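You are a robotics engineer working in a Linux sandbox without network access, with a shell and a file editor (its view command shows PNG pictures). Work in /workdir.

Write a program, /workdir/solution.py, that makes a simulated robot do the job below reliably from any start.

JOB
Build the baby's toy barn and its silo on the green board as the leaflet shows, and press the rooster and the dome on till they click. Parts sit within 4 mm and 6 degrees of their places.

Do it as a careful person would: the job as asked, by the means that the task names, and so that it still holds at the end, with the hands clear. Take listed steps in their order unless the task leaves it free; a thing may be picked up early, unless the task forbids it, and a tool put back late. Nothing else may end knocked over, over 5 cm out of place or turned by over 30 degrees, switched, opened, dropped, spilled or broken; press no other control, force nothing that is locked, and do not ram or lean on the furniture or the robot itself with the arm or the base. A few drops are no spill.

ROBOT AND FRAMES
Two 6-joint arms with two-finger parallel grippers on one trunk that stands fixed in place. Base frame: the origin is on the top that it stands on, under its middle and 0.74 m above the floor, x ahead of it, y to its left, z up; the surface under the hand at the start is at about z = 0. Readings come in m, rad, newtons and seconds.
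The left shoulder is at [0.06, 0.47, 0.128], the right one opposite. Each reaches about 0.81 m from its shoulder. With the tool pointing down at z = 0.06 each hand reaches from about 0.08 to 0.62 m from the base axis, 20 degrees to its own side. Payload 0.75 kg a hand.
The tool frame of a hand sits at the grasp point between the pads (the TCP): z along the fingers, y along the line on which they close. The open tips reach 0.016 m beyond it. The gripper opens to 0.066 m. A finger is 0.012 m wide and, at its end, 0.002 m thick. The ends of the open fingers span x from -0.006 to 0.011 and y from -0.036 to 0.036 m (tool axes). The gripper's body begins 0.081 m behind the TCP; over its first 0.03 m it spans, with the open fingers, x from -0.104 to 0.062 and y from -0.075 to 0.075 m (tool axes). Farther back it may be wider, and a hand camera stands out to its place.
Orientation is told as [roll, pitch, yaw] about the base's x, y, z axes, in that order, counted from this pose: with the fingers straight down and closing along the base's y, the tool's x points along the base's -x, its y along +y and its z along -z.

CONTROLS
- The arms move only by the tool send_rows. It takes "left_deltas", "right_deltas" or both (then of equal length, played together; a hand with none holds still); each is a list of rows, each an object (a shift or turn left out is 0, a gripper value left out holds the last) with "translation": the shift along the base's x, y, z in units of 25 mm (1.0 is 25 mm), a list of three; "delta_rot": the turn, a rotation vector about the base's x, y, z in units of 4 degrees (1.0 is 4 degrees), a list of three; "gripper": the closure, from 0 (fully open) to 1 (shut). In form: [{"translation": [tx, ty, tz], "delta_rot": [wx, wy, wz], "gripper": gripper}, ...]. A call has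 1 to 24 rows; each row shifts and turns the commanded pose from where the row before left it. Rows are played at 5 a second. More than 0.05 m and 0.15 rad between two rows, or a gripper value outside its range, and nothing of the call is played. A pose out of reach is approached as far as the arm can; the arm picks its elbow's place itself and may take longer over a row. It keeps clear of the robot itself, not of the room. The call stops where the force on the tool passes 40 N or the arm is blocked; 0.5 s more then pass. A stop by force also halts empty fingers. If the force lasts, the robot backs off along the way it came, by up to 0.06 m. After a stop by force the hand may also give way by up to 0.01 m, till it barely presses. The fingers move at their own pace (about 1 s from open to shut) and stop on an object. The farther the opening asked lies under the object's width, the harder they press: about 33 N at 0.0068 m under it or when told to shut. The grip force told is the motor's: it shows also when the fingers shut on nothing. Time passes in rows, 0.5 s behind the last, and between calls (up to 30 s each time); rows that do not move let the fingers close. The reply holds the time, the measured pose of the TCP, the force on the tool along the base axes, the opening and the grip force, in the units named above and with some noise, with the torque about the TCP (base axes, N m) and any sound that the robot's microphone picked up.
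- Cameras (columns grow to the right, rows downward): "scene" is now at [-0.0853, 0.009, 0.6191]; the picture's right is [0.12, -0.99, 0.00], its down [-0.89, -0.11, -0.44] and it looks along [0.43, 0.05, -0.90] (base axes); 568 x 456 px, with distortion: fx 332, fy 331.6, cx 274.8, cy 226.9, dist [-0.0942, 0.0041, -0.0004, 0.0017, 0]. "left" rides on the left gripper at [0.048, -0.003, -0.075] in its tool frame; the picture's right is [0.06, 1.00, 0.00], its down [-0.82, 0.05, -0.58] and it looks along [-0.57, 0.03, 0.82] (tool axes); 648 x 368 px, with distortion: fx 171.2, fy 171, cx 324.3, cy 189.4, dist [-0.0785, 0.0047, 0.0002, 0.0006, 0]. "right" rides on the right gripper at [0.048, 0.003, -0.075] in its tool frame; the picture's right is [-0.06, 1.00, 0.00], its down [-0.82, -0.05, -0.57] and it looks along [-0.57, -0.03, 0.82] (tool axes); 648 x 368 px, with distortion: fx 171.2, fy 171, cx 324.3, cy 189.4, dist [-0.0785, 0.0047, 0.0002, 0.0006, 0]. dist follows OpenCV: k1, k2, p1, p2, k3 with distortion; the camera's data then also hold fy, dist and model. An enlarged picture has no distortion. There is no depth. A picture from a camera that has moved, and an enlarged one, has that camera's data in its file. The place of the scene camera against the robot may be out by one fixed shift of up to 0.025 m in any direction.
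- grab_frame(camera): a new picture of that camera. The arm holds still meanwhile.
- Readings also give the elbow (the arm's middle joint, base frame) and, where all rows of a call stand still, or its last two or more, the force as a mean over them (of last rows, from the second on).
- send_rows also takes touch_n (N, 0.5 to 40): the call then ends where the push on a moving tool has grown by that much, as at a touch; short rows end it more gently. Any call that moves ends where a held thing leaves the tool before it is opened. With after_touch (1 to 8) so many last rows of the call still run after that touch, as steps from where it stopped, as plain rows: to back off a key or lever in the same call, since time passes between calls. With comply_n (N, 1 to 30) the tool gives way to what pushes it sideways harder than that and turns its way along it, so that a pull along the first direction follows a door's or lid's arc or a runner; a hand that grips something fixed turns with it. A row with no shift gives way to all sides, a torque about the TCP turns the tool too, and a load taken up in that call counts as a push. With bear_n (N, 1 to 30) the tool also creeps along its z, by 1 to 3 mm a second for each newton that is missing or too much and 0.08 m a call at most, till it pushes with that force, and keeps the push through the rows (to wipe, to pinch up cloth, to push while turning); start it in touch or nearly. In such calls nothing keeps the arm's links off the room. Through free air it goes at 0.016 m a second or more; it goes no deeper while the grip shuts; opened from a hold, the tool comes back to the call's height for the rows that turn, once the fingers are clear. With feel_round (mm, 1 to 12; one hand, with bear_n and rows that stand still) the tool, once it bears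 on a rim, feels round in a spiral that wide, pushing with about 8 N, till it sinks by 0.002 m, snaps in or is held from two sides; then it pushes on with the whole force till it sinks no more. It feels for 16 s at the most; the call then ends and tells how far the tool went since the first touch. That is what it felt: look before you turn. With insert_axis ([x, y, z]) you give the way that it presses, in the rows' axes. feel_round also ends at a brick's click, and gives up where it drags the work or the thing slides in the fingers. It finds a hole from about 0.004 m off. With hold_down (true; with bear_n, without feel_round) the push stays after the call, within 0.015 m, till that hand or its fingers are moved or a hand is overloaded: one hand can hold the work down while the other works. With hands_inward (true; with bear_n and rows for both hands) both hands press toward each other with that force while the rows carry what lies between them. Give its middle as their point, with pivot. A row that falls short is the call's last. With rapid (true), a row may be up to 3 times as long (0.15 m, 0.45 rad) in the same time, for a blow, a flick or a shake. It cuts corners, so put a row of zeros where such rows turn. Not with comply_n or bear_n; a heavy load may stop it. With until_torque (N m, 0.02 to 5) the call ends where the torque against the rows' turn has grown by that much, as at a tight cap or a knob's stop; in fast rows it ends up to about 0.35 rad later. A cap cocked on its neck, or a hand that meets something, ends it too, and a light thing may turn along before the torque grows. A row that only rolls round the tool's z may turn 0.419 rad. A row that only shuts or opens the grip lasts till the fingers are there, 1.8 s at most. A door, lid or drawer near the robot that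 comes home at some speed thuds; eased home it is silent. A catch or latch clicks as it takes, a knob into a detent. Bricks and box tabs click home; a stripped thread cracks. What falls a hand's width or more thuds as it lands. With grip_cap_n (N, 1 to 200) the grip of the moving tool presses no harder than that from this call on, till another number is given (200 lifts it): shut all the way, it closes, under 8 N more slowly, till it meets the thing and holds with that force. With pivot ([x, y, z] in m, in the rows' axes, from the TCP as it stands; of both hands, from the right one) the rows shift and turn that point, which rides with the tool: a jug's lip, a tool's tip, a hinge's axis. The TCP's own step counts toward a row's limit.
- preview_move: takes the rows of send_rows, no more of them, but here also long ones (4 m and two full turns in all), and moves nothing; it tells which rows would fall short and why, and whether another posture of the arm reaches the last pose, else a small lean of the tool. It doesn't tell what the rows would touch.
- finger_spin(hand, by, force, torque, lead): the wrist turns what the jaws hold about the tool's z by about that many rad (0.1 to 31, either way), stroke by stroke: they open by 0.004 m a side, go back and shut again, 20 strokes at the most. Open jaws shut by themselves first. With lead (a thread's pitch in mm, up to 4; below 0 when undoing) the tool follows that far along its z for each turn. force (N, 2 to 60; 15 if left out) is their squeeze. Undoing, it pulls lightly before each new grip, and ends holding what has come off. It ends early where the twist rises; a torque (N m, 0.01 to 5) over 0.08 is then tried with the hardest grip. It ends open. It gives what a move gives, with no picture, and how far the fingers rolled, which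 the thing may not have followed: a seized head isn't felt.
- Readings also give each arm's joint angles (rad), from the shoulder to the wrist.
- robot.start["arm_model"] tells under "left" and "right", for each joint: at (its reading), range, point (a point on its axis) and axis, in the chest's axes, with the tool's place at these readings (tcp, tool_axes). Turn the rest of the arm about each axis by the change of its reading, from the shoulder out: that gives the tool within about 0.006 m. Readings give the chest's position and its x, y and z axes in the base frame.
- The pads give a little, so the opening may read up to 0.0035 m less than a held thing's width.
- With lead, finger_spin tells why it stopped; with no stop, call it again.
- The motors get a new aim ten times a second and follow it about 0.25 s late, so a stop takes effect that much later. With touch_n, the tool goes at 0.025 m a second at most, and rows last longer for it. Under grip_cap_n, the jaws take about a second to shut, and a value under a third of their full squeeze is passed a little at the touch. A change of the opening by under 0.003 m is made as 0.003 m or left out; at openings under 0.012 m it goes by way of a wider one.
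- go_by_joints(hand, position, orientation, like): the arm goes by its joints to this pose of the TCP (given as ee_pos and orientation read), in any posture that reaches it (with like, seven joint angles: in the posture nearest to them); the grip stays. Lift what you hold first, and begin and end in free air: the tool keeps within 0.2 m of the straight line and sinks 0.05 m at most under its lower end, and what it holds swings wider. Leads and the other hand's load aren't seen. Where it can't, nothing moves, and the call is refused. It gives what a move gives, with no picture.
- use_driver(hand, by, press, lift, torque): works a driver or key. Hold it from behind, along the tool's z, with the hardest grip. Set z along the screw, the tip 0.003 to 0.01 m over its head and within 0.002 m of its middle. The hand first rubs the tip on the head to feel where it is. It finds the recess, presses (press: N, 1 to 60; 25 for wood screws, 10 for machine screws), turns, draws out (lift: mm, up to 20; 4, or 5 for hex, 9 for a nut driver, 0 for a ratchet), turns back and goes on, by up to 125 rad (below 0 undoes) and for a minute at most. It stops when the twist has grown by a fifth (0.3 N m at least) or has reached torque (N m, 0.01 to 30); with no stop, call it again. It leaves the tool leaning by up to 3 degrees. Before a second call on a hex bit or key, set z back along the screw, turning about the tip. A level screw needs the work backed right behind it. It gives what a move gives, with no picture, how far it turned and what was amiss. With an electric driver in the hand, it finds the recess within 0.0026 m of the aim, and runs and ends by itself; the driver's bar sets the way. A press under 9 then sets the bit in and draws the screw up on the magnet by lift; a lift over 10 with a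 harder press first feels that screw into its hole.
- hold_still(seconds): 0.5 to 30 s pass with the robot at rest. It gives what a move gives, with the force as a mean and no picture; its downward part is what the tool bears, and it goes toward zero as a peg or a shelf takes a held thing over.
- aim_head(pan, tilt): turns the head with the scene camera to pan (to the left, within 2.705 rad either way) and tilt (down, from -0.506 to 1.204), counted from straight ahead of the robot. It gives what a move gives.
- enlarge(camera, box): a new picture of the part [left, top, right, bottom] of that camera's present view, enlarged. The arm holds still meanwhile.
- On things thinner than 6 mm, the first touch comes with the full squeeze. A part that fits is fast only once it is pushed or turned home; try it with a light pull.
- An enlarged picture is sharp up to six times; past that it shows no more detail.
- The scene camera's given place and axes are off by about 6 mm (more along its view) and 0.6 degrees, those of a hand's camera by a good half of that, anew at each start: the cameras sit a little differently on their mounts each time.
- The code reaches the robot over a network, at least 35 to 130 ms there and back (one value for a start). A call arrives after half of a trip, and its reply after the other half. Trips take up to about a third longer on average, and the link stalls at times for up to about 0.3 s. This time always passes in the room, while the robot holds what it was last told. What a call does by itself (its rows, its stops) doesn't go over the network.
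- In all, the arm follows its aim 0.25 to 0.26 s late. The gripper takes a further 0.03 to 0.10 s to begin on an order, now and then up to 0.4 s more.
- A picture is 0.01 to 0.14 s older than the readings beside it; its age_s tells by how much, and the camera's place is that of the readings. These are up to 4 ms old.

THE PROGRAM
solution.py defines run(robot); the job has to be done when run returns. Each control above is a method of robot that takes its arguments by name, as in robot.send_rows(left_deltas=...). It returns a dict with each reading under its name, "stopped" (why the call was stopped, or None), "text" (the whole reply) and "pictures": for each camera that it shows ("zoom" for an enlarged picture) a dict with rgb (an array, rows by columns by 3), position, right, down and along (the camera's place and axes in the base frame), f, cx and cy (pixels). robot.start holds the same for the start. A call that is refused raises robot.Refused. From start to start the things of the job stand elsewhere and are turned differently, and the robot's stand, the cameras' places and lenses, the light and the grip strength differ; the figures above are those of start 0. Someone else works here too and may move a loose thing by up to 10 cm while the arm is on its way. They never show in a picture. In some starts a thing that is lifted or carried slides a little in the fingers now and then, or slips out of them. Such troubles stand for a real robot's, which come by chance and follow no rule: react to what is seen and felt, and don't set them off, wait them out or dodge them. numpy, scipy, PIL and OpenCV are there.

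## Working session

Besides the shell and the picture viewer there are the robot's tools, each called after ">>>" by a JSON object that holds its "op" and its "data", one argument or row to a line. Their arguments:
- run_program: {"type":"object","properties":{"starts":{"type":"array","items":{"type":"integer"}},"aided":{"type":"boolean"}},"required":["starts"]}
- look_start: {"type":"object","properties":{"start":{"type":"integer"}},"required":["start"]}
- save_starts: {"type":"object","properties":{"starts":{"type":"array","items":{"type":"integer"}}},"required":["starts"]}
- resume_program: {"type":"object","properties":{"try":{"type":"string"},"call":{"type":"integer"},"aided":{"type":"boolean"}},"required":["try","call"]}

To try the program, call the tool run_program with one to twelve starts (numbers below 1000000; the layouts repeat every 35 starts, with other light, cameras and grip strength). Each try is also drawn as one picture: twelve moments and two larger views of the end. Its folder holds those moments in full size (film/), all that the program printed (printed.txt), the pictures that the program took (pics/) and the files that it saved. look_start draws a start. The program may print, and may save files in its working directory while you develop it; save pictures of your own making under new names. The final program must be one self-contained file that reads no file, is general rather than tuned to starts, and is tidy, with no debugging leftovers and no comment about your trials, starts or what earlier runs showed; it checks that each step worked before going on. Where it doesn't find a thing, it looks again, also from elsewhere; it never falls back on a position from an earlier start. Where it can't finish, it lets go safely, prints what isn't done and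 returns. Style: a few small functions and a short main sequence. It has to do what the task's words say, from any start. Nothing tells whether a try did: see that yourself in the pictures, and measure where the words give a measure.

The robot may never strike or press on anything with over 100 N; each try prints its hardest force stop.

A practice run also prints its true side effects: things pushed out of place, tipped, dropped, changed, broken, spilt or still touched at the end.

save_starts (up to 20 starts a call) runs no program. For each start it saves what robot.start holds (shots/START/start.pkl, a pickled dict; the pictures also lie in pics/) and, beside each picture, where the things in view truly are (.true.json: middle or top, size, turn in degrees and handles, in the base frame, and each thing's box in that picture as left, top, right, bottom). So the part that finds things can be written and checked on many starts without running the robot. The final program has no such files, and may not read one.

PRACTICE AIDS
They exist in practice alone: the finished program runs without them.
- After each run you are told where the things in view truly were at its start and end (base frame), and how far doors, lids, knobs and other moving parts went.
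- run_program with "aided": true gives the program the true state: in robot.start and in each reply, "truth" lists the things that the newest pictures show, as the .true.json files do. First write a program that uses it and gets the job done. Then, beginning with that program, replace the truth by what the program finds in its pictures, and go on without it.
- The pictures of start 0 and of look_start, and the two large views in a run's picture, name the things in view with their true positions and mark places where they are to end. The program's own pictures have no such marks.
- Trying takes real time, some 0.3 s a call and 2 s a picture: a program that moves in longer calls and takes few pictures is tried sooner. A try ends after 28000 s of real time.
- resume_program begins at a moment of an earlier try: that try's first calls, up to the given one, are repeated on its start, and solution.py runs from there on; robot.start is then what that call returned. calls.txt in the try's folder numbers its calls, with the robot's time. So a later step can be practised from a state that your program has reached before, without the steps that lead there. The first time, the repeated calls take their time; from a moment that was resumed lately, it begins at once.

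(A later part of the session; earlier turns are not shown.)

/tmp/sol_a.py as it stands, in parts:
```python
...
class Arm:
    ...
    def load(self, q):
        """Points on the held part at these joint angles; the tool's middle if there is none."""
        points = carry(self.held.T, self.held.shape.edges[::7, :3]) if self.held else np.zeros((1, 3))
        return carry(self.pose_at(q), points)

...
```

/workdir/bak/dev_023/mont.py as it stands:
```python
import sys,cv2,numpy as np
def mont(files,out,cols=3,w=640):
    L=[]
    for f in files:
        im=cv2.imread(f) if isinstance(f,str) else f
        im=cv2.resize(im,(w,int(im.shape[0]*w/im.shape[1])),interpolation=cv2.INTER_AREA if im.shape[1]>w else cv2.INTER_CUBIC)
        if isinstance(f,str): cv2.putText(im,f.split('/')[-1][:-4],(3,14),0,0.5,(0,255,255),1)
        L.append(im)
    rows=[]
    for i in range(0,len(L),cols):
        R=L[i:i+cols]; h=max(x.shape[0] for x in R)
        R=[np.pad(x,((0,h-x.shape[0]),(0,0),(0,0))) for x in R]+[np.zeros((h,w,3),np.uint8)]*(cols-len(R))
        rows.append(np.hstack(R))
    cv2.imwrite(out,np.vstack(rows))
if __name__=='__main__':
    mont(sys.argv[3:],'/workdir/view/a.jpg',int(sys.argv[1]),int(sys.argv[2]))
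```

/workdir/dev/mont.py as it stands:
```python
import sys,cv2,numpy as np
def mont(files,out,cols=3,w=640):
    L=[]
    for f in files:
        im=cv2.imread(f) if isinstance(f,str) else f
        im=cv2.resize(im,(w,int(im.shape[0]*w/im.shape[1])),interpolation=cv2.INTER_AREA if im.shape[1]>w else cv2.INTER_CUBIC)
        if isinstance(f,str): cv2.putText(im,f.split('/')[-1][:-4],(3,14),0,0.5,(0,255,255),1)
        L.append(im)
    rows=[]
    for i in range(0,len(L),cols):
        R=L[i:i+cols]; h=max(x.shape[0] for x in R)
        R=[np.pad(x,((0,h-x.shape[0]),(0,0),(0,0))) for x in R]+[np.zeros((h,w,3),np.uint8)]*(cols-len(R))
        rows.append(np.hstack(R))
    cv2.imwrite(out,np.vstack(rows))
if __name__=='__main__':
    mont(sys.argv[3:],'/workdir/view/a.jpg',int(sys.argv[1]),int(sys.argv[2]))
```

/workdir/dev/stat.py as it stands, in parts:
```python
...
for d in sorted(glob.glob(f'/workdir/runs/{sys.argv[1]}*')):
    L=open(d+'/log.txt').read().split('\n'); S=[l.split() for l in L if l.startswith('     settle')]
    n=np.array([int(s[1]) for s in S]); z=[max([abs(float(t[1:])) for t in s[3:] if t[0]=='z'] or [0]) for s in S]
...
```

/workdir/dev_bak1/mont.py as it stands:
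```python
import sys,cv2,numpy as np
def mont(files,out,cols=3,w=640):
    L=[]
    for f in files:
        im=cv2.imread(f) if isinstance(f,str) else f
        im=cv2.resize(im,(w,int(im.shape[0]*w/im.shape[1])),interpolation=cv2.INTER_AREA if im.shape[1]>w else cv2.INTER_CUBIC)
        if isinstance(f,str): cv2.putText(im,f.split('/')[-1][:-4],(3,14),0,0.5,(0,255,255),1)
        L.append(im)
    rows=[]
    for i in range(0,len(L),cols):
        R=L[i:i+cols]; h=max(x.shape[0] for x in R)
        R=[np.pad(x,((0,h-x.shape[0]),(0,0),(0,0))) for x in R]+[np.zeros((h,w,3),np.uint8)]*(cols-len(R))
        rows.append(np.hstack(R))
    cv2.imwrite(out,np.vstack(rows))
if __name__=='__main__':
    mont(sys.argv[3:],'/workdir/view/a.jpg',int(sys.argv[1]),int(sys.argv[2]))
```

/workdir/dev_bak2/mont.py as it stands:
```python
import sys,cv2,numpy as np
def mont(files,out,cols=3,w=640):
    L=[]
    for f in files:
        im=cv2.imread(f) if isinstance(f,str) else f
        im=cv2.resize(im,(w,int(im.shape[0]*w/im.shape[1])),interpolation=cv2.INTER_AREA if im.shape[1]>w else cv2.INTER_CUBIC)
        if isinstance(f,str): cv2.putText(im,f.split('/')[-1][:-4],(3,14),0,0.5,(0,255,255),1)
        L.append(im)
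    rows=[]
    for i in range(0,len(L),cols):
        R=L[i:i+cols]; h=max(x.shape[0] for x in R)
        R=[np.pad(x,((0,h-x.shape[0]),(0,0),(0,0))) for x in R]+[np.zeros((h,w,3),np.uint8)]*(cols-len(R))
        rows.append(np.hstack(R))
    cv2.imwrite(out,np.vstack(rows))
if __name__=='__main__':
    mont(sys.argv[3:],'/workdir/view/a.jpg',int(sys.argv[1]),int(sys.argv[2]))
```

```bash
cd /workdir; cat dev/p4*.py
```

```text
# ---------------------------------------------------------------- the arms

UPPER, CRANK, FORE, HAND = np.hypot(0.05955, 0.3), np.arctan2(0.05955, 0.3), 0.3, 0.19974
LIMITS = np.array([[-2.0, -1.75, CRANK + 0.15, -2.95, 0.2, -2.97], [2.0, 1.17, 3.03, 2.95, 2.14, 2.97]])
DOWN, SHOULDER, OPEN = pose(axes=np.diag([-1.0, 1, -1])), np.eye(6)[1], 66 * MM
GIVE = np.array([3, 3.8, 2.2, 9, 7, 10]) / 1000        # how far each joint yields, in rad per N m
FIRST_DOUBT = block_diag(spread((14, 14, 4), 0.3), 0.03 ** 2 * np.eye(6), 0.002 ** 2 * np.eye(2), spread(1.5, 0.6))
HAND_BOXES = ((-36, -76, -116), (36, 76, -81)), ((-114, -26, -142), (-30, 26, -90)), ((-36, -38, -235), (36, 38, -110))


class Mishap(Exception):
    """A step went wrong."""


def links(q):
    """Elbow, wrist and tool pose, from the shoulder, at these joint angles."""
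    q = np.moveaxis(q, -1, 0)
    waist = about(Z, q[0])
    elbow = UPPER * (waist @ about(Y, q[1] + CRANK))[..., :3, 2]
    fore = waist @ about(Y, q[1] + q[2])
    wrist = elbow + FORE * fore[..., :3, 2]
    axes = (fore @ about(Z, q[3]) @ about(Y, q[4]) @ about(Z, q[5]))[..., :3, :3]
    return elbow, wrist, pose(wrist + HAND * axes[..., 2], axes)


def angles(T):
    """The joint angles, elbow up, for tool poses from the shoulder; an arm that falls short is straight."""
    x, y, z = np.moveaxis(T[..., :3, 3] - HAND * T[..., :3, 2], -1, 0)
    waist = np.arctan2(y, x)
    bend = np.arccos(np.clip((x * x + y * y + z * z - UPPER ** 2 - FORE ** 2) / (2 * UPPER * FORE), -1, 1))
    lean = np.arctan2(np.hypot(x, y), z) - np.arctan2(FORE * np.sin(bend), UPPER + FORE * np.cos(bend))
    M = about(Y, -lean - bend) @ about(Z, -waist) @ T
    return np.stack([waist, lean - CRANK, bend + CRANK, np.arctan2(M[..., 1, 2], M[..., 0, 2]),
                     np.arccos(np.clip(M[..., 2, 2], -1, 1)), np.arctan2(M[..., 2, 1], -M[..., 2, 0])], -1)


def leeway(q):
    """How far each joint is from its stops, and the wrist from the waist's axis, in shares of what is ample."""
    reach = UPPER * np.sin(q[..., 1:2] + CRANK) + FORE * np.sin(q[..., 1:2] + q[..., 2:3])
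    joints = (np.minimum(q - LIMITS[0], LIMITS[1] - q) - 0.03) / [0.2, 0.2, 0.45, 0.5, 0.5, 0.25]
    return np.concatenate([joints, (reach - 0.08) / 0.06], -1)


def loads(q):
    """Roughly the torque (N m) that the arm's own weight puts on each joint."""
    q = np.moveaxis(q, -1, 0)
    up, across = np.cos(q[1] + q[2]), np.sin(q[1] + q[2])
    wrist = 0.88 * (across * np.cos(q[4]) + up * np.cos(q[3]) * np.sin(q[4]))
    roll = -0.88 * across * np.sin(q[3]) * np.sin(q[4])
    pitch = 0.88 * (up * np.sin(q[4]) + across * np.cos(q[3]) * np.cos(q[4]))
    elbow = 3.75 * across + wrist
    return np.stack([0 * elbow, 6.15 * np.sin(q[1] + CRANK) + elbow, elbow, roll, pitch, 0 * elbow], -1)


def lag(q, ways):
    """By how much the command has to lead joints that move these ways (-1 to 1), for friction and weight."""
    torques = loads(q)
    friction = [2.9, 0, 0, 2.2, 4.6, 3.3] + abs(torques) * [0, 2.8, 1.75, 0, 0, 0]
    return (ways * friction - torques * [0, 3.2, 1.9, 9, 6.5, 0]) / 1000


def hand_balls(*openings):
    """Balls (x, y, z, radius) that fill the gripper at each of these openings, in the tool's axes."""
    finger = [(x, 24, -62, 19) for x in (-8, 11)]
    for z in (15, 10, 4, -4, -14, -27, -42):
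        share = (16 - z) / 61
        radius = 1 + 11 * share
        finger += [(x, 5 * share + radius, z, radius)
                   for x in np.linspace(-2.1 - 22 * share + radius, 7.8 + 14 * share - radius, 3)]
    finger = np.vstack([np.array(finger) * MM + [0, opening / 2, 0, 0] for opening in openings])
    body = [(x, y, -96, 21) for x in (-14, 14) for y in (-56, -28, 0, 28, 56)]
    body += [(0, 0, -128, 40), (0, 0, -165, 35), (-84, 0, -116, 32), (-48, 0, -120, 26), (50, 0, -80, 15)]
    return np.vstack([finger, finger * [1, -1, 1, 1], np.array(body) * MM])


def solid(*boxes):
    shape = Shape()
    for low, high in boxes:
        shape.block(box(low, high))
    return shape


def camera_pose(picture):
    axes = np.c_[picture["right"], picture["down"], picture["along"]]
    return pose(picture["position"], Rotation.from_matrix(axes).as_matrix())


class Arm:
    """One arm: its readings, its command, and what has been learnt of where its hand truly is."""

    def __init__(self, robot, name):
        self.robot, self.name, self.side = robot, name, 1 if name == "left" else -1
        self.shoulder = pose((0.06, 0.47 * self.side, 0.128))
        self.home = np.array([0, -0.6, 1.75, 0, 1.8, 0])
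        self.hand = Frame(np.eye(4), shape=solid(*HAND_BOXES))
        self.fingers = [Frame(np.eye(4), self.hand, finger_shape(side)) for side in (1, -1)]
        self.forearm = Frame(np.eye(4), shape=solid(((-42, -36, -330), (42, 36, 35))))
        self.upper = Frame(np.eye(4), shape=solid(((-45, -45, -55), (45, 45, 320))))
        self.foot = Frame(self.shoulder, shape=foot_shape())
        self.snags = []                 # the joint angles at which something has gone wrong
        self.errors = np.zeros(20)      # of the base (6), the joints (6), their sag (2) and the tool (6)
        self.doubt = FIRST_DOUBT.copy()
        self.held, self.pinch, self.clicked, self.bias = None, 0.0, False, np.zeros(6)
        self.skew = np.zeros(6)         # from the tool's reading to what the camera's data tell, which is steadier
        self.read(robot.start)
        self.mount = inverse(self.shoulder @ links(self.joints)[2]) @ camera_pose(robot.start["pictures"][name])
        self.camera = Frame(self.mount.copy(), self.hand)

    # -- where the hand is

    @property
    def away(self):
        return bool(abs(self.joints - self.home).max() > 0.1)

    def base(self, errors):
        return moved(self.shoulder, errors[:6])

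    def slack(self, q, errors):
        return errors[6:12] + (loads(q) - [0, 6, 3.5, 0, 0, 0]) * np.r_[0, errors[12:14], 0, 0, 0]

    def pose_at(self, q, errors=None):
        e = self.errors if errors is None else errors
        return self.base(e) @ links(q + self.slack(q, e))[2] @ moved(np.eye(4), e[14:])

    def joints_for(self, T):
        e = self.errors
        q = angles(inverse(self.base(e)) @ T @ inverse(moved(np.eye(4), e[14:])))
        return q - self.slack(q, e)

    def balls(self, q, *openings):
        """Balls that fill the arm at these joint angles: their middles and their radii."""
        q = q + self.slack(q, self.errors)
        elbow, wrist, tool = links(q)
        corner = UPPER * np.cos(CRANK) * (about(Z, q[..., 0]) @ about(Y, q[..., 1]))[..., None, :3, 2]
        hand, shares = hand_balls(*openings), np.linspace(0, 1, 7)[:, None]
        middles = np.concatenate([carry(tool, hand[:, :3]), corner * shares[3:],
                                  elbow[..., None, :] * (1 - shares) + wrist[..., None, :] * shares], -2)
        return carry(self.base(self.errors), middles), np.r_[hand[:, 3], np.array([25, 25, 42, 48, 55] + [42] * 6) * MM]

    def load(self, q):
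        """Points on the held part at these joint angles; the tool's middle if there is none."""
        points = carry(self.held.T, self.held.shape.edges[::7, :3]) if self.held else np.zeros((1, 3))
        return carry(self.pose_at(q), points)

    def note(self, told):
        """Takes in a reading of the tool's pose. The hand's place grows less sure as it travels."""
        q = angles(inverse(self.shoulder) @ told)
        way = np.abs(q - getattr(self, "joints", q)).max()
        self.doubt[14:, 14:] += spread(0.6, 0.2) * min(way, 1)
        self.joints, self.hand.T = q, self.pose_at(q)
        self.forearm.T = pose(carry(self.hand.T, -HAND * Z)) @ about(Z, q[0]) @ about(Y, q[1] + q[2])
        self.upper.T = self.shoulder @ about(Z, q[0]) @ about(Y, q[1] + CRANK / 2)

    def note_camera(self, picture):
        self.skew = gap(camera_pose(picture) @ inverse(self.mount), self.told)
        self.note(moved(self.told, self.skew))

    def read(self, reply):
        axes = Rotation.from_euler("xyz", reply[self.name + "_orientation"]).as_matrix()
        self.told = pose(reply[self.name + "_ee_pos"], axes) @ DOWN
        self.note(moved(self.told, self.skew))
        self.width, self.force = reply[self.name + "_width"], np.array(reply[self.name + "_contact_force"])
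        self.clicked |= any(line.startswith("heard") and ("snap" in line or "click" in line)
                            for line in reply["text"].splitlines())
        for side, finger in zip((1, -1), self.fingers):
            finger.T = pose(side * self.width / 2 * Y)

    def in_grip(self, scale=1.0):
        """The held part with the play that it has between the pads, where the rooster's round foot may roll."""
        part, roll = self.held, 4 * scale * (self.held.name == "rooster" and self.pinch > 10 * MM)
        between_pads = play(part, self.hand.T, (2 * scale, 0.2, 2 * scale), (0.4, 4 * scale, 0.4))
        return {part: between_pads + play(part, part.world, 0, (0, 0, roll))}

    def hand_doubt(self):
        """The uncertainty of the hand's pose, and how that pose follows the arm's errors."""
        T = self.pose_at(self.joints)
        slopes = np.array([gap(self.pose_at(self.joints, self.errors + 1e-5 * e), T) for e in np.eye(20)]).T * 1e5
        return slopes @ self.doubt @ slopes.T, slopes

    def learn(self, left):
        """Corrects the arm's errors by the hand's pose as it was fitted, with the uncertainty that is left."""
        before, slopes = self.hand_doubt()
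        gain = self.doubt @ slopes.T @ np.linalg.inv(before)
        self.errors = self.errors + gain @ gap(self.hand.T, self.pose_at(self.joints))
        self.doubt = self.doubt - gain @ (before - left) @ gain.T
        self.doubt[14:, 14:] += spread(0.3, 0.1)
        self.hand.T, self.foot.T = self.pose_at(self.joints), self.base(self.errors)

    # -- moving

    def sync(self):
        """Makes sure of the commanded pose, by giving it anew."""
        self.aim = self.joints + lag(self.joints, 0)
        self.command = self.shoulder @ links(self.aim)[2]
        turns = Rotation.from_matrix((self.command @ DOWN)[:3, :3]).as_euler("xyz")
        self.read(self.robot.go_by_joints(hand=self.name, position=list(self.command[:3, 3]), orientation=list(turns)))

    def send(self, aims, opening=None):
        """Commands these joint angles in turn, a row or as many as it takes for each."""
        rows = []
        for aim in aims:
            T = self.shoulder @ links(aim)[2]
            step = gap(T, self.command)
            count = 1 + int(max(np.linalg.norm(step[:3]) / 0.049, np.linalg.norm(step[3:]) / 0.149))
            step = step / count
            rows += [{"translation": list(step[:3] / 0.025), "delta_rot": list(step[3:] / (4 * DEG))}] * count
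            self.aim, self.command = aim, T
        if opening is not None:
            rows[0] = dict(rows[0], gripper=float(np.clip(1 - opening / OPEN, 0, 1)))
        for first in range(0, len(rows), 24):
            reply = self.robot.send_rows(**{self.name + "_deltas": rows[first:first + 24]})
            self.read(reply)
            if reply["stopped"]:
                self.aim, self.command = self.joints, moved(self.told, self.skew)
                raise Mishap(f"the {self.name} arm was stopped: {reply['stopped']}")

    def follow(self, waypoints, pace, opening=None):
        """Goes through joint angles at about this many metres a row, easing in and out."""
        path = np.vstack([self.joints, waypoints])
        fine = np.concatenate([np.linspace(a, b, 8, endpoint=False) for a, b in zip(path, path[1:])] + [path[-1:]])
        poses = links(fine)[2]
        steps = np.array([gap(b, a) for a, b in zip(poses, poses[1:])])
        way = np.r_[0, np.cumsum(np.linalg.norm(steps.reshape(-1, 2, 3), axis=2).dot(np.diag([1, 0.27])).max(1))]
        count = int(way[-1] / pace) + 1
        marks = np.cumsum([0, 0.5] + [1] * (count - 1) + [0.35, 0.15])
        path = np.array([np.interp(marks / marks[-1] * way[-1], way, q) for q in fine.T]).T
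        ways = np.tanh((path[1:] - path[np.maximum(np.arange(len(path) - 1) - 2, 0)]) / 0.003)
        self.send(path[1:] + lag(path[1:], ways) + self.bias, opening)
        self.bias = 0.7 * self.bias + 0.4 * np.clip(path[-1] - self.joints, -0.015, 0.015)

    def slide(self, goal, pace=12 * MM):
        """Moves the hand straight to a pose, or as far as its joints allow."""
        start = self.hand.T
        q = self.joints_for(np.array([moved(start, share * gap(goal, start)) for share in np.linspace(0.2, 1, 5)]))
        q = q[np.cumprod(leeway(q).min(-1) > min(leeway(self.joints).min(), 0) - 0.1) > 0]
        if len(q):
            self.follow(q, pace)

    def settle(self, goal, frame, shift, angle, tries=16):
        """Nudges the joints, a pulse at a time, till a frame on the hand is this near (mm, degrees) to a pose."""
        weights = np.linalg.inv(np.sqrt(spread(shift, angle))) @ block_diag(goal[:3, :3].T, goal[:3, :3].T)
        for _ in range(tries):
            miss = weights @ gap(goal, frame.world)
            ride = inverse(self.hand.T) @ frame.world
            slopes = weights @ np.array([gap(self.pose_at(self.joints + 1e-4 * e) @ ride, frame.world)
                                         for e in np.eye(6)]).T * 1e4
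            step = np.linalg.solve(slopes.T @ slopes + np.diag([9, 9, 9, 4, 4, 2]) * 1e4, slopes.T @ miss)
            if abs(slopes @ step).max() < 1:
                break
            q = self.joints + step
            pulse = lag(q, np.tanh(step / 0.0008)) + np.clip(0.7 * step, -0.006, 0.006)
            self.send(q + self.bias + [pulse, lag(q, 0)])
            self.bias += 0.3 * np.clip(q - self.joints, -0.01, 0.01)

    def grasp_for(self, frame, T):
        """The pose of the hand at which a frame on it has this pose."""
        return T @ inverse(frame.world) @ self.hand.T

    def arc(self, q, height):
        """The joint angles at which the shoulder alone has raised the hand by this much from q."""
        return q - SHOULDER * height / np.hypot(*links(q)[2][:2, 3])

    def sink(self, depth):
        """Lowers the hand by the shoulder alone, which leaves the other joints as they were set."""
        q, aim = self.joints, self.aim.copy()
        aim[1] = (q + lag(q, 1))[1] + self.bias[1]
        self.send([aim + self.arc(q, -share * depth) - q for share in (0.3, 0.7, 1, 1)])

    def push(self, frame, goal, force):
        """Leads a frame on the hand to a pose, and beyond it by what makes it press straight down with a force."""
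        q, ride = self.joints_for(self.grasp_for(frame, goal)), inverse(self.hand.T) @ frame.world
        drops = np.array([(goal - self.pose_at(q + 1e-4 * e) @ ride)[2, 3] for e in np.eye(6)]) * 1e4
        self.send([q + lag(q, np.tanh(drops / 0.1)) + self.bias + GIVE * drops * force] * 2)

    def grip(self, opening):
        self.send([self.aim] * 3, opening)
```

```bash
cd /workdir; grep -H "Mishap" runs/02[3568]*/log.txt | sed 's/runs\///; s/\/log.txt//' | cut -c1-170 | awk '{c[$0]++; if (c[$0]==1) print}' | head -90
```

```text
023_start1:Mishap: the left arm has no clear way
023_start48:Mishap: the drum is not where it was
023_start48:Mishap: the dome has slid too far in the fingers
023_start49:Mishap: the board or the post is not where it was
023_start49:Mishap: the left arm has no clear way
023_start49:Mishap: the drum is not where it was
023_start51:Mishap: the drum is not where it was
023_start59:Mishap: the dome is not home yet
023_start60:Mishap: the dome is not home yet
023_start61:Mishap: the end wall sticks on its way down
023_start61:Mishap: no hand got a good hold of the post
023_start65:Mishap: the rooster is not where it was
023_start65:Mishap: the left arm was stopped: stopped in row 1 (right hand): the held thing left the tool; the commanded pose is now the measured one
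023_start69:Mishap: the left arm was stopped: stopped in row 2 (left hand): the force on the tool passed its limit at 40 N (the readings are from after the stop); the com
023_start69:Mishap: the post did not go in
023_start69:Mishap: the end wall is not where it was
025_start40:Mishap: the roof is not where it was
025_start46:Mishap: the drum is not where it was
025_start46:Mishap: no hand got a good hold of the dome
025_start50:Mishap: the roof is not where it was
025_start52:Mishap: the roof is not where it was
025_start61:Mishap: the board or the post is not where it was
025_start61:Mishap: the post was not gripped well
025_start65:Mishap: the end wall has slid too far in the fingers
025_start65:Mishap: no hand got a good hold of the dome
025_start65:Mishap: the right arm was stopped: stopped in row 6 (right hand): the held thing left the tool; the commanded pose is now the measured one
025_start69:Mishap: the left arm has no clear way
026_start55:Mishap: the right arm was stopped: stopped in row 8 (right hand): the held thing left the tool; the commanded pose is now the measured one
026_start57:Mishap: the dome is not home yet
026_start58:Mishap: the board is not where it was
026_start61:Mishap: the roof is not where it was
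026_start65:Mishap: the dome is not home yet
026_start68:Mishap: the door wall is not home yet
026_start68:Mishap: neither arm can get at the post
026_start73:Mishap: the right arm was stopped: stopped in row 8 (right hand): the held thing left the tool; the commanded pose is now the measured one
026_start73:Mishap: the right arm was stopped: stopped in row 4 (right hand): the held thing left the tool; the commanded pose is now the measured one
028_start68:Mishap: the right arm was stopped: stopped in row 7 (right hand): the held thing left the tool; the commanded pose is now the measured one
028_start68:Mishap: the dome is not home yet
028_start71:Mishap: the drum is not where it was
028_start77:Mishap: the board is not where it was
028_start78:Mishap: the board is not where it was
028_start99:Mishap: the right arm was stopped: stopped in row 6 (right hand): the held thing left the tool; the commanded pose is now the measured one
028_start99:Mishap: neither arm can get at the drum
```

```bash
cd /workdir; python3 - <<'E'
import json,glob,collections,numpy as np
d=collections.defaultdict(list)
for s in range(35):
    seen={}
    for f in glob.glob(f'shots/{s}/pics/*.true.json'):
        j=json.load(open(f))
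        items=j if isinstance(j,list) else j.get('things',j)
        for t in items: seen[t['name']]=t
    for k,t in seen.items(): d[k].append(t)
for k,v in d.items():
    key='middle' if 'middle' in v[0] else 'top'
    m=np.array([t.get(key,[0,0,0]) for t in v]); 
    print(k,len(v),key,m.min(0).round(3),m.max(0).round(3),v[0].get('size'), (min(t.get('turn',0) for t in v),max(t.get('turn',0) for t in v)))
print(v[0])
E
```

```text
barn board 35 top [0 0 0] [0 0 0] [0.29, 0.16, 0.13] (0, 0)
window wall 35 top [0 0 0] [0 0 0] [0.129, 0.006, 0.084] (0, 0)
end wall 35 top [0 0 0] [0 0 0] [0.085, 0.006, 0.084] (0, 0)
door wall 35 top [0 0 0] [0 0 0] [0.129, 0.006, 0.084] (0, 0)
corner post 35 top [0 0 0] [0 0 0] [0.02, 0.02, 0.099] (0, 0)
barn roof 35 top [0 0 0] [0 0 0] [0.174, 0.13, 0.097] (0, 0)
silo drum 35 top [0 0 0] [0 0 0] [0.05, 0.05, 0.048] (0, 0)
rooster vane 35 top [0 0 0] [0 0 0] [0.044, 0.018, 0.052] (0, 0)
silo dome 35 top [0 0 0] [0 0 0] [0.052, 0.052, 0.034] (0, 0)
slotted stand 35 top [0 0 0] [0 0 0] [0.14, 0.194, 0.022] (0, 0)
post holder 11 top [0 0 0] [0 0 0] [0.07, 0.22, 0.019] (0, 0)
farm animals box 3 top [0 0 0] [0 0 0] [0.2, 0.09, 0.14] (0, 0)
barn leaflet 21 top [0 0 0] [0 0 0] [0.42, 0.193, 0.265] (0, 0)
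{'name': 'barn leaflet', 'centre': [0.628, 0.128, 0.133], 'size': [0.42, 0.193, 0.265], 'yaw': -90.0, 'tilt': 0, 'foot_top_z': [0.0, 0.265], 'box': [154, 185, 335, 315]}
```

```bash
cd /workdir; python3 - <<'E'
import json,glob,collections,numpy as np
d=collections.defaultdict(list)
for s in range(35):
    for f in glob.glob(f'shots/{s}/pics/*.true.json'):
        j=json.load(open(f))
        items=j if isinstance(j,list) else j.get('things',j)
        for t in items:
            if t['name'] in('farm animals box',): print(s,t)
            d[t['name']].append(t['centre']+[t['yaw']])
for k,v in d.items(): print(k,np.min(v,0),np.max(v,0))
E
grep -h "farm animals" runs/*/*.txt | head -30; ls runs | tail -30; ls runs/028_start99 | grep -v '^[LS][0-9]' | head -50
```

```text
1 {'name': 'farm animals box', 'centre': [0.725, -0.57, 0.07], 'size': [0.2, 0.09, 0.14], 'yaw': -97.0, 'tilt': 0, 'foot_top_z': [0.0, 0.14], 'box': [376, 85, 456, 139]}
1 {'name': 'farm animals box', 'centre': [0.725, -0.57, 0.07], 'size': [0.2, 0.09, 0.14], 'yaw': -97.0, 'tilt': 0, 'foot_top_z': [0.0, 0.14], 'box': [232, 238, 334, 318]}
1 {'name': 'farm animals box', 'centre': [0.725, -0.57, 0.07], 'size': [0.2, 0.09, 0.14], 'yaw': -97.0, 'tilt': 0, 'foot_top_z': [0.0, 0.14], 'box': [138, 246, 168, 275]}
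3 {'name': 'farm animals box', 'centre': [0.725, -0.37, 0.07], 'size': [0.2, 0.09, 0.14], 'yaw': -97.0, 'tilt': 0, 'foot_top_z': [0.0, 0.14], 'box': [414, 88, 516, 166]}
3 {'name': 'farm animals box', 'centre': [0.725, -0.37, 0.07], 'size': [0.2, 0.09, 0.14], 'yaw': -97.0, 'tilt': 0, 'foot_top_z': [0.0, 0.14], 'box': [318, 231, 427, 310]}
3 {'name': 'farm animals box', 'centre': [0.725, -0.37, 0.07], 'size': [0.2, 0.09, 0.14], 'yaw': -97.0, 'tilt': 0, 'foot_top_z': [0.0, 0.14]}
7 {'name': 'farm animals box', 'centre': [0.725, -0.37, 0.07], 'size': [0.2, 0.09, 0.14], 'yaw': -97.0, 'tilt': 0, 'foot_top_z': [0.0, 0.14], 'box': [427, 76, 530, 156]}
7 {'name': 'farm animals box', 'centre': [0.725, -0.37, 0.07], 'size': [0.2, 0.09, 0.14], 'yaw': -97.0, 'tilt': 0, 'foot_top_z': [0.0, 0.14], 'box': [334, 222, 433, 301]}
7 {'name': 'farm animals box', 'centre': [0.725, -0.37, 0.07], 'size': [0.2, 0.09, 0.14], 'yaw': -97.0, 'tilt': 0, 'foot_top_z': [0.0, 0.14], 'box': [121, 227, 171, 266]}
barn board [ 1.72e-01 -1.58e-01  6.50e-02 -1.70e+02] [3.62e-01 1.69e-01 6.50e-02 1.79e+02]
window wall [ 2.68e-01  8.90e-02  5.00e-02 -1.22e+02] [ 4.63e-01  3.88e-01  5.00e-02 -5.80e+01]
end wall [ 1.70e-01  6.80e-02  5.00e-02 -1.22e+02] [ 4.13e-01  3.87e-01  5.00e-02 -5.80e+01]
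door wall [ 1.21e-01  5.70e-02  5.00e-02 -1.22e+02] [ 3.13e-01  3.85e-01  5.00e-02 -5.80e+01]
corner post [ 1.50e-01  2.78e-01  5.50e-02 -1.21e+02] [  0.536   0.584   0.055 -53.   ]
barn roof [ 3.17e-01 -4.78e-01  4.90e-02 -1.74e+02] [ 5.65e-01 -1.11e-01  4.90e-02  1.60e+02]
silo drum [ 3.90e-02 -5.61e-01  2.40e-02 -1.75e+02] [5.49e-01 1.53e-01 2.40e-02 1.79e+02]
rooster vane [ 8.10e-02 -5.98e-01  6.00e-03 -1.80e+02] [ 5.30e-01 -5.60e-02  6.00e-03  1.57e+02]
silo dome [ 2.40e-02 -6.16e-01  1.70e-02 -1.75e+02] [ 5.65e-01 -5.90e-02  1.70e-02  1.79e+02]
slotted stand [ 1.94e-01  7.30e-02  1.10e-02 -1.22e+02] [ 3.88e-01  3.87e-01  1.10e-02 -5.80e+01]
post holder [ 2.90e-01  3.45e-01  1.00e-02 -1.21e+02] [ 4.64e-01  5.55e-01  1.00e-02 -6.20e+01]
farm animals box [ 7.25e-01 -5.70e-01  7.00e-02 -9.70e+01] [ 7.25e-01 -3.70e-01  7.00e-02 -9.70e+01]
barn leaflet [   0.561   -0.16     0.133 -103.   ] [  0.649   0.181   0.133 -80.   ]
[{'name': 'barn board', 'centre': [0.28, 0.119, 0.065], 'size': [0.29, 0.16, 0.13], 'yaw': -37.0, 'tilt': 0, 'foot_top_z': [0.0, 0.13]}, {'name': 'window wall', 'centre': [0.463, 0.384, 0.05], 'size': [0.129, 0.006, 0.084], 'yaw': -89.0, 'tilt': 0, 'foot_top_z': [0.008, 0.092]}, {'name': 'end wall', 'centre': [0.413, 0.383, 0.05], 'size': [0.085, 0.006, 0.084], 'yaw': -89.0, 'tilt': 0, 'foot_top_z': [0.008, 0.092]}, {'name': 'end wall', 'centre': [0.363, 0.383, 0.05], 'size': [0.085, 0.006, 0.084], 'yaw': -89.0, 'tilt': 0, 'foot_top_z': [0.008, 0.092]}, {'name': 'door wall', 'centre': [0.313, 0.382, 0.05], 'size': [0.129, 0.006, 0.084], 'yaw': -89.0, 'tilt': 0, 'foot_top_z': [0.008, 0.092]}, {'name': 'corner post', 'centre': [0.217, 0.551, 0.055], 'size': [0.02, 0.02, 0.099], 'yaw': -84.0, 'tilt': 0, 'foot_top_z': [0.005, 0.104]}, {'name': 'corner post',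 'centre': [0.272, 0.557, 0.055], 'size': [0.02, 0.02, 0.099], 'yaw': -84.0, 'tilt': 0, 'foot_top_z': [0.005, 0.104]}, {'name': 'corner post', 'centre': [0.328, 0.562, 0.055], 'size': [0.02, 0.02, 0.099], 'yaw': -84.0, 'tilt': 0, 'foot_top_z': [0.005, 0.104]}, {'name': 'corner post', 'centre': [0.384, 0.568, 0.055], 'size': [0.02, 0.02, 0.099], 'yaw': -84.0, 'tilt': 0, 'foot_top_z': [0.005, 0.104]}, {'name': 'barn roof', 'centre': [0.342, -0.163, 0.049], 'size': [0.174, 0.13, 0.097], 'yaw': -162.0, 'tilt': 0, 'foot_top_z': [0.0, 0.097]}, {'name': 'silo drum', 'centre': [0.162, -0.254, 0.024], 'size': [0.05, 0.05, 0.048], 'yaw': -175.0, 'tilt': 0, 'foot_top_z': [0.0, 0.048]}, {'name': 'silo drum', 'centre': [0.549, -0.244, 0.024], 'size': [0.05, 0.05, 0.048], 'yaw': -9.0, 'tilt': 0, 'foot_top_z': [0.0, 0.048]}, {'name': 'rooster vane', 'centre': [0.143, -0.086, 0.006], 'size': [0.044, 0.018, 0.052], 'yaw': -177.0, 'tilt': 100, 'foot_top_z': [-0.007, 0.02]}, {'name': 'silo dome', 'centre': [0.301, -0.384, 0.017], 'size': [0.052, 0.052, 0.034], 'yaw': -14.0, 'tilt': 0, 'foot_top_z': [0.0, 0.034]}, {'name': 'slotted stand', 'centre': [0.388, 0.383, 0.011], 'size': [0.14, 0.194, 0.022], 'yaw': -89.0, 'tilt': 0, 'foot_top_z': [0.0, 0.022]}, {'name': 'farm animals box', 'centre': [0.725, -0.37, 0.07], 'size': [0.2, 0.09, 0.14], 'yaw': -97.0, 'tilt': 0, 'foot_top_z': [0.0, 0.14]}]
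{'stopped': None, 'text': 'left hand would fall short: row 1 (row 1: the arm is stretched; short by 0.329 m and 0.0 rad; no clear posture reaches the last pose from here)', 'left hand would fall short': 'row 1 (row 1: the arm is stretched; short by 0.329 m and 0.0 rad; no clear posture reaches the last pose from here)', 'truth': [{'name': 'barn board', 'centre': [0.28, 0.119, 0.065], 'size': [0.29, 0.16, 0.13], 'yaw': -37.0, 'tilt': 0, 'foot_top_z': [0.0, 0.13]}, {'name': 'window wall', 'centre': [0.463, 0.384, 0.05], 'size': [0.129, 0.006, 0.084], 'yaw': -89.0, 'tilt': 0, 'foot_top_z': [0.008, 0.092]}, {'name': 'end wall', 'centre': [0.413, 0.383, 0.05], 'size': [0.085, 0.006, 0.084], 'yaw': -89.0, 'tilt': 0, 'foot_top_z': [0.008, 0.092]}, {'name': 'end wall', 'centre': [0.363, 0.383, 0.05], 'size': [0.085, 0.006, 0.084], 'yaw': -89.0, 'tilt': 0, 'foot_top_z': [0.008, 0.092]}, {'name': 'door wall', 'centre': [0.313, 0.382, 0.05], 'size': [0.129, 0.006, 0.084], 'yaw': -89.0, 'tilt': 0, 'foot_top_z': [0.008, 0.092]}, {'name': 'corner post', 'centre': [0.217, 0.551, 0.055], 'size': [0.02, 0.02, 0.099], 'yaw': -84.0, 'tilt': 0, 'foot_top_z': [0.005, 0.104]}, {'name': 'corner post', 'centre': [0.272, 0.557, 0.055], 'size': [0.02, 0.02, 0.099], 'yaw': -84.0, 'tilt': 0, 'foot_top_z': [0.005, 0.104]}, {'name': 'corner post', 'centre': [0.328, 0.562, 0.055], 'size': [0.02, 0.02, 0.099], 'yaw': -84.0, 'tilt': 0, 'foot_top_z': [0.005, 0.104]}, {'name': 'corner post', 'centre': [0.384, 0.568, 0.055], 'size': [0.02, 0.02, 0.099], 'yaw': -84.0, 'tilt': 0, 'foot_top_z': [0.005, 0.104]}, {'name': 'barn roof', 'centre': [0.342, -0.163, 0.049], 'size': [0.174, 0.13, 0.097], 'yaw': -162.0, 'tilt': 0, 'foot_top_z': [0.0, 0.097]}, {'name': 'silo drum', 'centre': [0.162, -0.254, 0.024], 'size':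 [0.05, 0.05, 0.048], 'yaw': -175.0, 'tilt': 0, 'foot_top_z': [0.0, 0.048]}, {'name': 'silo drum', 'centre': [0.549, -0.244, 0.024], 'size': [0.05, 0.05, 0.048], 'yaw': -9.0, 'tilt': 0, 'foot_top_z': [0.0, 0.048]}, {'name': 'rooster vane', 'centre': [0.143, -0.086, 0.006], 'size': [0.044, 0.018, 0.052], 'yaw': -177.0, 'tilt': 100, 'foot_top_z': [-0.007, 0.02]}, {'name': 'silo dome', 'centre': [0.301, -0.384, 0.017], 'size': [0.052, 0.052, 0.034], 'yaw': -14.0, 'tilt': 0, 'foot_top_z': [0.0, 0.034]}, {'name': 'slotted stand', 'centre': [0.388, 0.383, 0.011], 'size': [0.14, 0.194, 0.022], 'yaw': -89.0, 'tilt': 0, 'foot_top_z': [0.0, 0.022]}, {'name': 'farm animals box', 'centre': [0.725, -0.37, 0.07], 'size': [0.2, 0.09, 0.14], 'yaw': -97.0, 'tilt': 0, 'foot_top_z': [0.0, 0.14]}], 'pictures': {}}
025_start52
025_start53
025_start61
025_start65
025_start69
026_start54
026_start55
026_start57
026_start58
026_start61
026_start62
026_start63
026_start65
026_start67
026_start68
026_start70
026_start73
027_start68
028_start68
028_start71
028_start72
028_start74
028_start75
028_start76
028_start77
028_start78
028_start79
028_start80
028_start81
028_start99
calls.txt
ck0052.pkl
ck0096.pkl
ck0135.pkl
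ck0182.pkl
ck0241.pkl
ck0327.pkl
ck0398.pkl
ck0453.pkl
ck0516.pkl
ck0547.pkl
ck0608.pkl
ck0654.pkl
ck0667.pkl
ck0680.pkl
ck0721.pkl
ck0731.pkl
ck0741.pkl
ck0782.pkl
ck0792.pkl
ck0802.pkl
ck0840.pkl
film
film.png
log.txt
pics
printed.txt
solution.py
```

```bash
cd /workdir; for r in 025_start65 026_start55 026_start73 028_start68 028_start99; do echo "#### $r"; grep -n -B4 -A12 "STOPPED.*held thing" runs/$r/log.txt | grep -E "LEG|STOPPED|====|^[0-9]+-S[0-9]|Mishap" | cut -c1-330; done
```

```text
#### 025_start65
925:  STOPPED c2462 t3573.0 stopped in row 6 (right hand): the held thing left the tool; the commanded pose is now the measured one | left_ee_pos: [0.25, 0.4688, 0.3362] left_contact_force: [0.1, 1.0, 1.0] left_width: 0.0658 left_joint angles: [0.009, -0.6, 0.0, 1.749, -0.002, 1.808, 0.009] right_ee_pos: [0.1281, -0.0786, 0.1183
927-Mishap: the right arm was stopped: stopped in row 6 (right hand): the held thing left the tool; the commanded pose is now the measured one
#### 026_start55
307-LEG drum right cost 0.7 spot False axis [-0.6  0.  -0.8] [ 6.1  0.  38.2]
311:  STOPPED c620 t832.1 stopped in row 8 (right hand): the held thing left the tool; the commanded pose is now the measured one | left_ee_pos: [0.251, 0.4697, 0.3305] left_contact_force: [0.9, -0.4, 1.3] left_width: 0.0231 left_joint angles: [0.009, -0.6, 0.0, 1.766, -0.005, 1.798, 0.007] right_ee_pos: [0.1775, -0.3237, 0.087]
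312-Mishap: the right arm was stopped: stopped in row 8 (right hand): the held thing left the tool; the commanded pose is now the measured one
313-==== RECOVER call 620 t832
314-S134 c629 drum True [ 158.1 -325.    -0.1] yaw -2.2 up 1.00 pics 1 None
315-==== STEP 12 drum call 631 t842
316-LEG drum right cost 0.7 spot False axis [ 0.3 -0.5 -0.8] [-1.   1.8 41.1]
#### 026_start73
234-LEG roof right cost 1.1 spot False axis [ 0.   0.7 -0.7] [-0.  -4.3 82.2]
238:  STOPPED c465 t574.6 stopped in row 8 (right hand): the held thing left the tool; the commanded pose is now the measured one | left_ee_pos: [0.2515, 0.4676, 0.3321] left_contact_force: [-0.3, 0.1, 0.6] left_width: 0.0228 left_joint angles: [0.016, -0.599, 0.0, 1.761, -0.003, 1.799, 0.012] right_ee_pos: [0.3376, -0.1668, 0.1
239-Mishap: the right arm was stopped: stopped in row 8 (right hand): the held thing left the tool; the commanded pose is now the measured one
240-==== RECOVER call 465 t575
241-S104 c477 roof True [ 341.1 -171.8    0.9] yaw 20.7 up 1.00 pics 1 None
242-==== STEP 9 roof call 479 t587
243-LEG roof right cost 1.1 spot False axis [ 0.   0.7 -0.7] [-0.  -7.6 78.5]
248:  STOPPED c491 t601.0 stopped in row 4 (right hand): the held thing left the tool; the commanded pose is now the measured one | left_ee_pos: [0.2514, 0.4676, 0.3326] left_contact_force: [-0.7, -0.1, -0.5] left_width: 0.0228 left_joint angles: [0.016, -0.597, 0.0, 1.758, -0.003, 1.801, 0.012] right_ee_pos: [0.3272, -0.1815, 0
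249-Mishap: the right arm was stopped: stopped in row 4 (right hand): the held thing left the tool; the commanded pose is now the measured one
250-==== RECOVER call 491 t601
251-S108 c503 roof True [ 342.2 -166.7    0.8] yaw 18.8 up 1.00 pics 1 None
260-==== STEP 9 roof call 532 t658
#### 028_start68
295-LEG drum right cost 3.0 spot True axis [ 0.1  0.2 -1. ] [ 0.5  0.9 41.4]
299:  STOPPED c635 t878.6 stopped in row 7 (right hand): the held thing left the tool; the commanded pose is now the measured one | left_ee_pos: [0.2533, 0.4706, 0.3342] left_contact_force: [0.8, -0.1, 0.9] left_width: 0.0227 left_joint angles: [-0.003, -0.597, 0.0, 1.752, 0.0, 1.794, 0.002] right_ee_pos: [0.2721, -0.3537, 0.081
300-Mishap: the right arm was stopped: stopped in row 7 (right hand): the held thing left the tool; the commanded pose is now the measured one
301-==== RECOVER call 635 t879
302-S128 c645 drum True [ 269.2 -351.8   -0.9] yaw 1.7 up 1.00 pics 1 None
303-S129 c651 window wall False [ 680.2 -514.     3.7] yaw 82.9 up -0.01 pics 6 None
304-S130 c658 window wall False [ 674.6 -538.7    4.6] yaw 82.4 up 0.00 pics 5 None
305-S131 c661 window wall False [219.8 -23.7  21.6] yaw -157.4 up 1.00 pics 1 None
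306-S132 c668 window wall False [ 678.9 -605.5    1.8] yaw 81.2 up 0.00 pics 5 right
307-S133 c670 window wall False [220.1 -24.   21.6] yaw -157.4 up 1.00 pics 0 right
308-S134 c677 window wall False [ 672.1 -623.7    3. ] yaw 90.0 up 0.00 pics 5 right
309-S135 c680 window wall False [219.8 -23.7  21.6] yaw -157.4 up 1.00 pics 1 right
310-S136 c683 window wall False [220.1 -24.   21.6] yaw -157.4 up 1.00 pics 0 left
311-S137 c686 window wall True [219.6 -24.1  21.8] yaw 22.7 up 1.00 pics 1 left
#### 028_start99
341:  STOPPED c667 t849.9 stopped in row 6 (right hand): the held thing left the tool; the commanded pose is now the measured one | left_ee_pos: [0.2494, 0.4702, 0.3316] left_contact_force: [-0.4, -0.3, 1.2] left_width: 0.023 left_joint angles: [-0.007, -0.602, 0.0, 1.765, 0.007, 1.805, -0.005] right_ee_pos: [0.3525, -0.0646, 0.
342-Mishap: the right arm was stopped: stopped in row 6 (right hand): the held thing left the tool; the commanded pose is now the measured one
343-==== RECOVER call 667 t850
344-S142 c678 drum True [ 680.3 -371.8   24. ] yaw 153.2 up 0.02 pics 3 None
345-==== STEP 12 drum call 680 t862
346-LEG drum left cost inf spot False axis [ 0.9  0.  -0.5] [-4.8  0.  39.7]
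347-Mishap: neither arm can get at the drum
348-==== RECOVER call 680 t862
349-S143 c689 drum False [ 240.9 -117.1   61.1] yaw -48.6 up 1.00 pics 2 None
350-S144 c692 drum True [ 662.2 -370.4   28.1] yaw 146.4 up 0.00 pics 1 None
```

```bash
cd /workdir; cat dev/raw.py | head -20; ls runs/028_start99/S00*; python3 dev/raw.py 028_start99 2 700 S142:0 S142:3 S144:0 S144:1; tail -12 runs/028_start99/printed.txt | cut -c1-300
```

```text
"""raw.py RUN COLS W L099:2 L100:0,1 ... -> view/a.jpg, the saved pictures as they are"""
import sys,glob,pickle,cv2
sys.path.insert(0,'/workdir/dev')
from mont import mont
d=glob.glob(f'/workdir/runs/{sys.argv[1]}*')[0]; ims=[]
for a in sys.argv[4:]:
    tag,_,k=a.partition(':'); pics=pickle.load(open(f'{d}/{tag}.pkl','rb'))[2]
    for i in map(int,k.split(',')) if k else range(len(pics)):
        im=cv2.imdecode(pics[i]["rgb"],1)[...,::-1].copy(); cv2.putText(im,f'{tag}:{i}',(3,22),0,.8,(0,255,255),2); ims.append(im)
mont(ims,'/workdir/view/a.jpg',int(sys.argv[2]),int(sys.argv[3]))
runs/028_start99/S001.pkl
Mishap: the right arm was stopped: stopped in row 6 (right hand): the held thing left the tool; the commanded pose is now the measured one
Mishap: neither arm can get at the drum
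Mishap: neither arm can get at the drum
Mishap: neither arm can get at the drum
Mishap: neither arm can get at the drum
Mishap: neither arm can get at the drum
Mishap: neither arm can get at the drum
Mishap: neither arm can get at the drum
Mishap: neither arm can get at the drum
Stopped: too many mishaps
Not done: drum, dome
```

View /workdir/view/a.jpg

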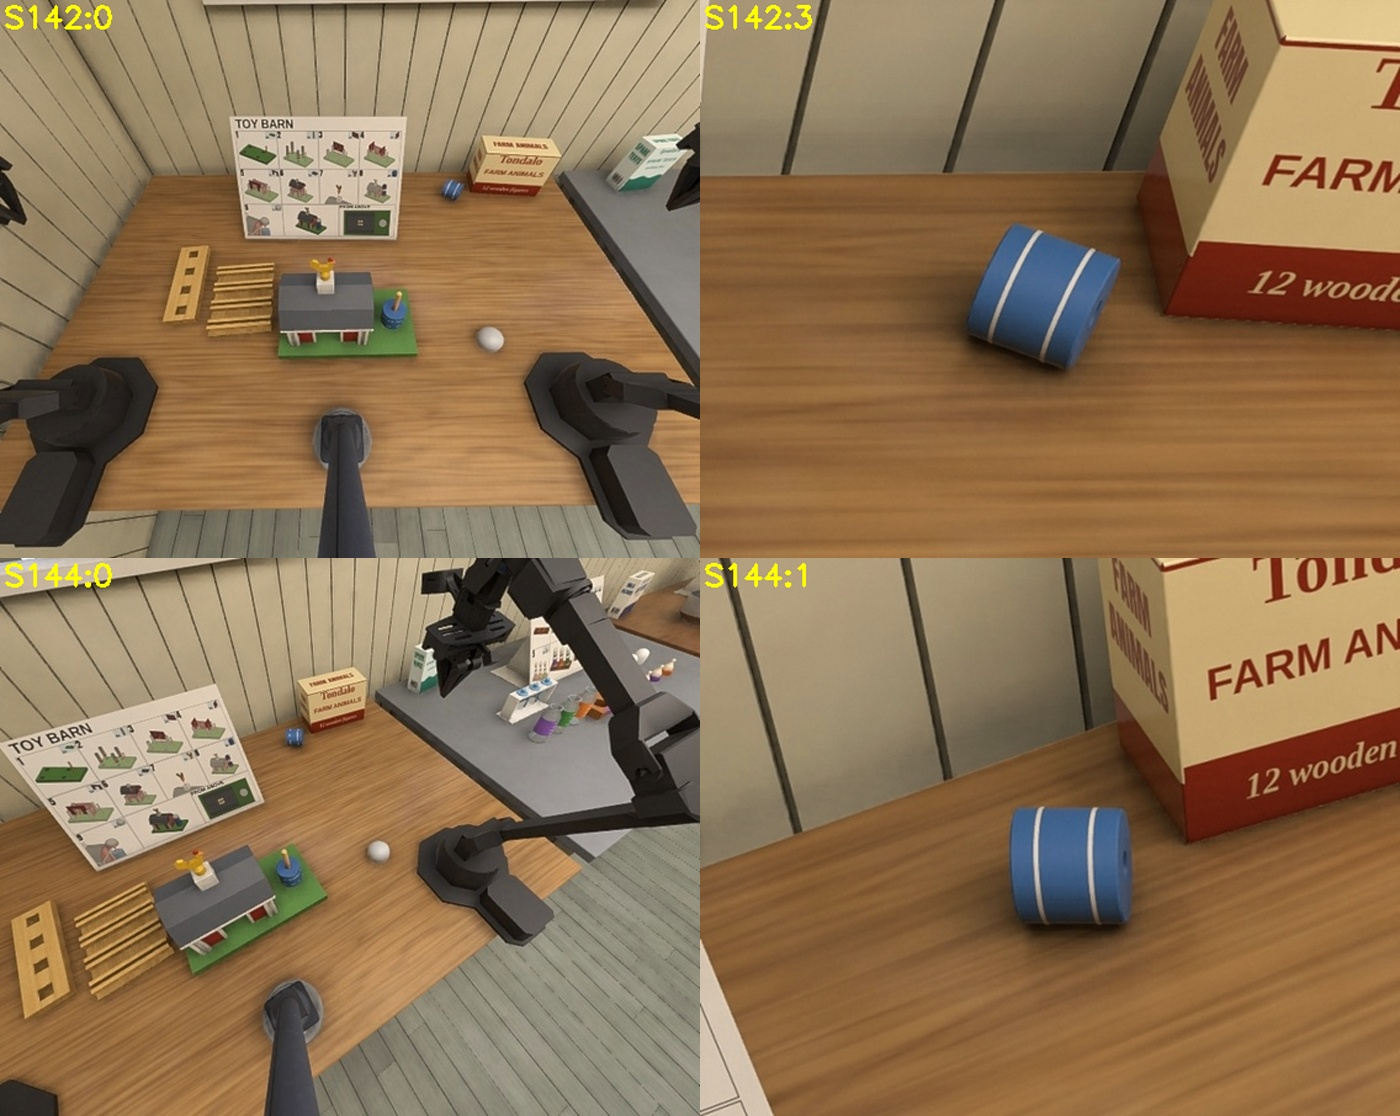

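```bash
cd /workdir; cat > dev/far.py <<'E'
import sys,glob,pickle,cv2,numpy as np
sys.path.insert(0,'/workdir/dev')
from mont import mont
seen={}
for d in sorted(glob.glob('runs/02[3568]_start*')):
    s=int(d.split('start')[1])%35
    f=sorted(glob.glob(d+'/S*.pkl'))
    if len(f)>3 and s not in seen:
        p=pickle.load(open(f[1],'rb'))[2][0]
        im=cv2.imdecode(p['rgb'],1)[...,::-1].copy(); h=im.shape[0]
        im=im[int(h*.15):int(h*.5)].copy(); cv2.putText(im,str(s),(3,22),0,.8,(0,255,255),2); seen[s]=im
print(sorted(seen),next(iter(seen.values())).shape)
mont([seen[k] for k in sorted(seen)],'view/a.jpg',4,400)
E
python3 dev/far.py
```

```text
[0, 1, 2, 3, 4, 5, 6, 7, 8, 9, 10, 11, 12, 13, 14, 15, 16, 17, 18, 19, 20, 21, 22, 23, 24, 25, 26, 27, 28, 29, 30, 31, 32, 33, 34] (159, 568, 3)
```

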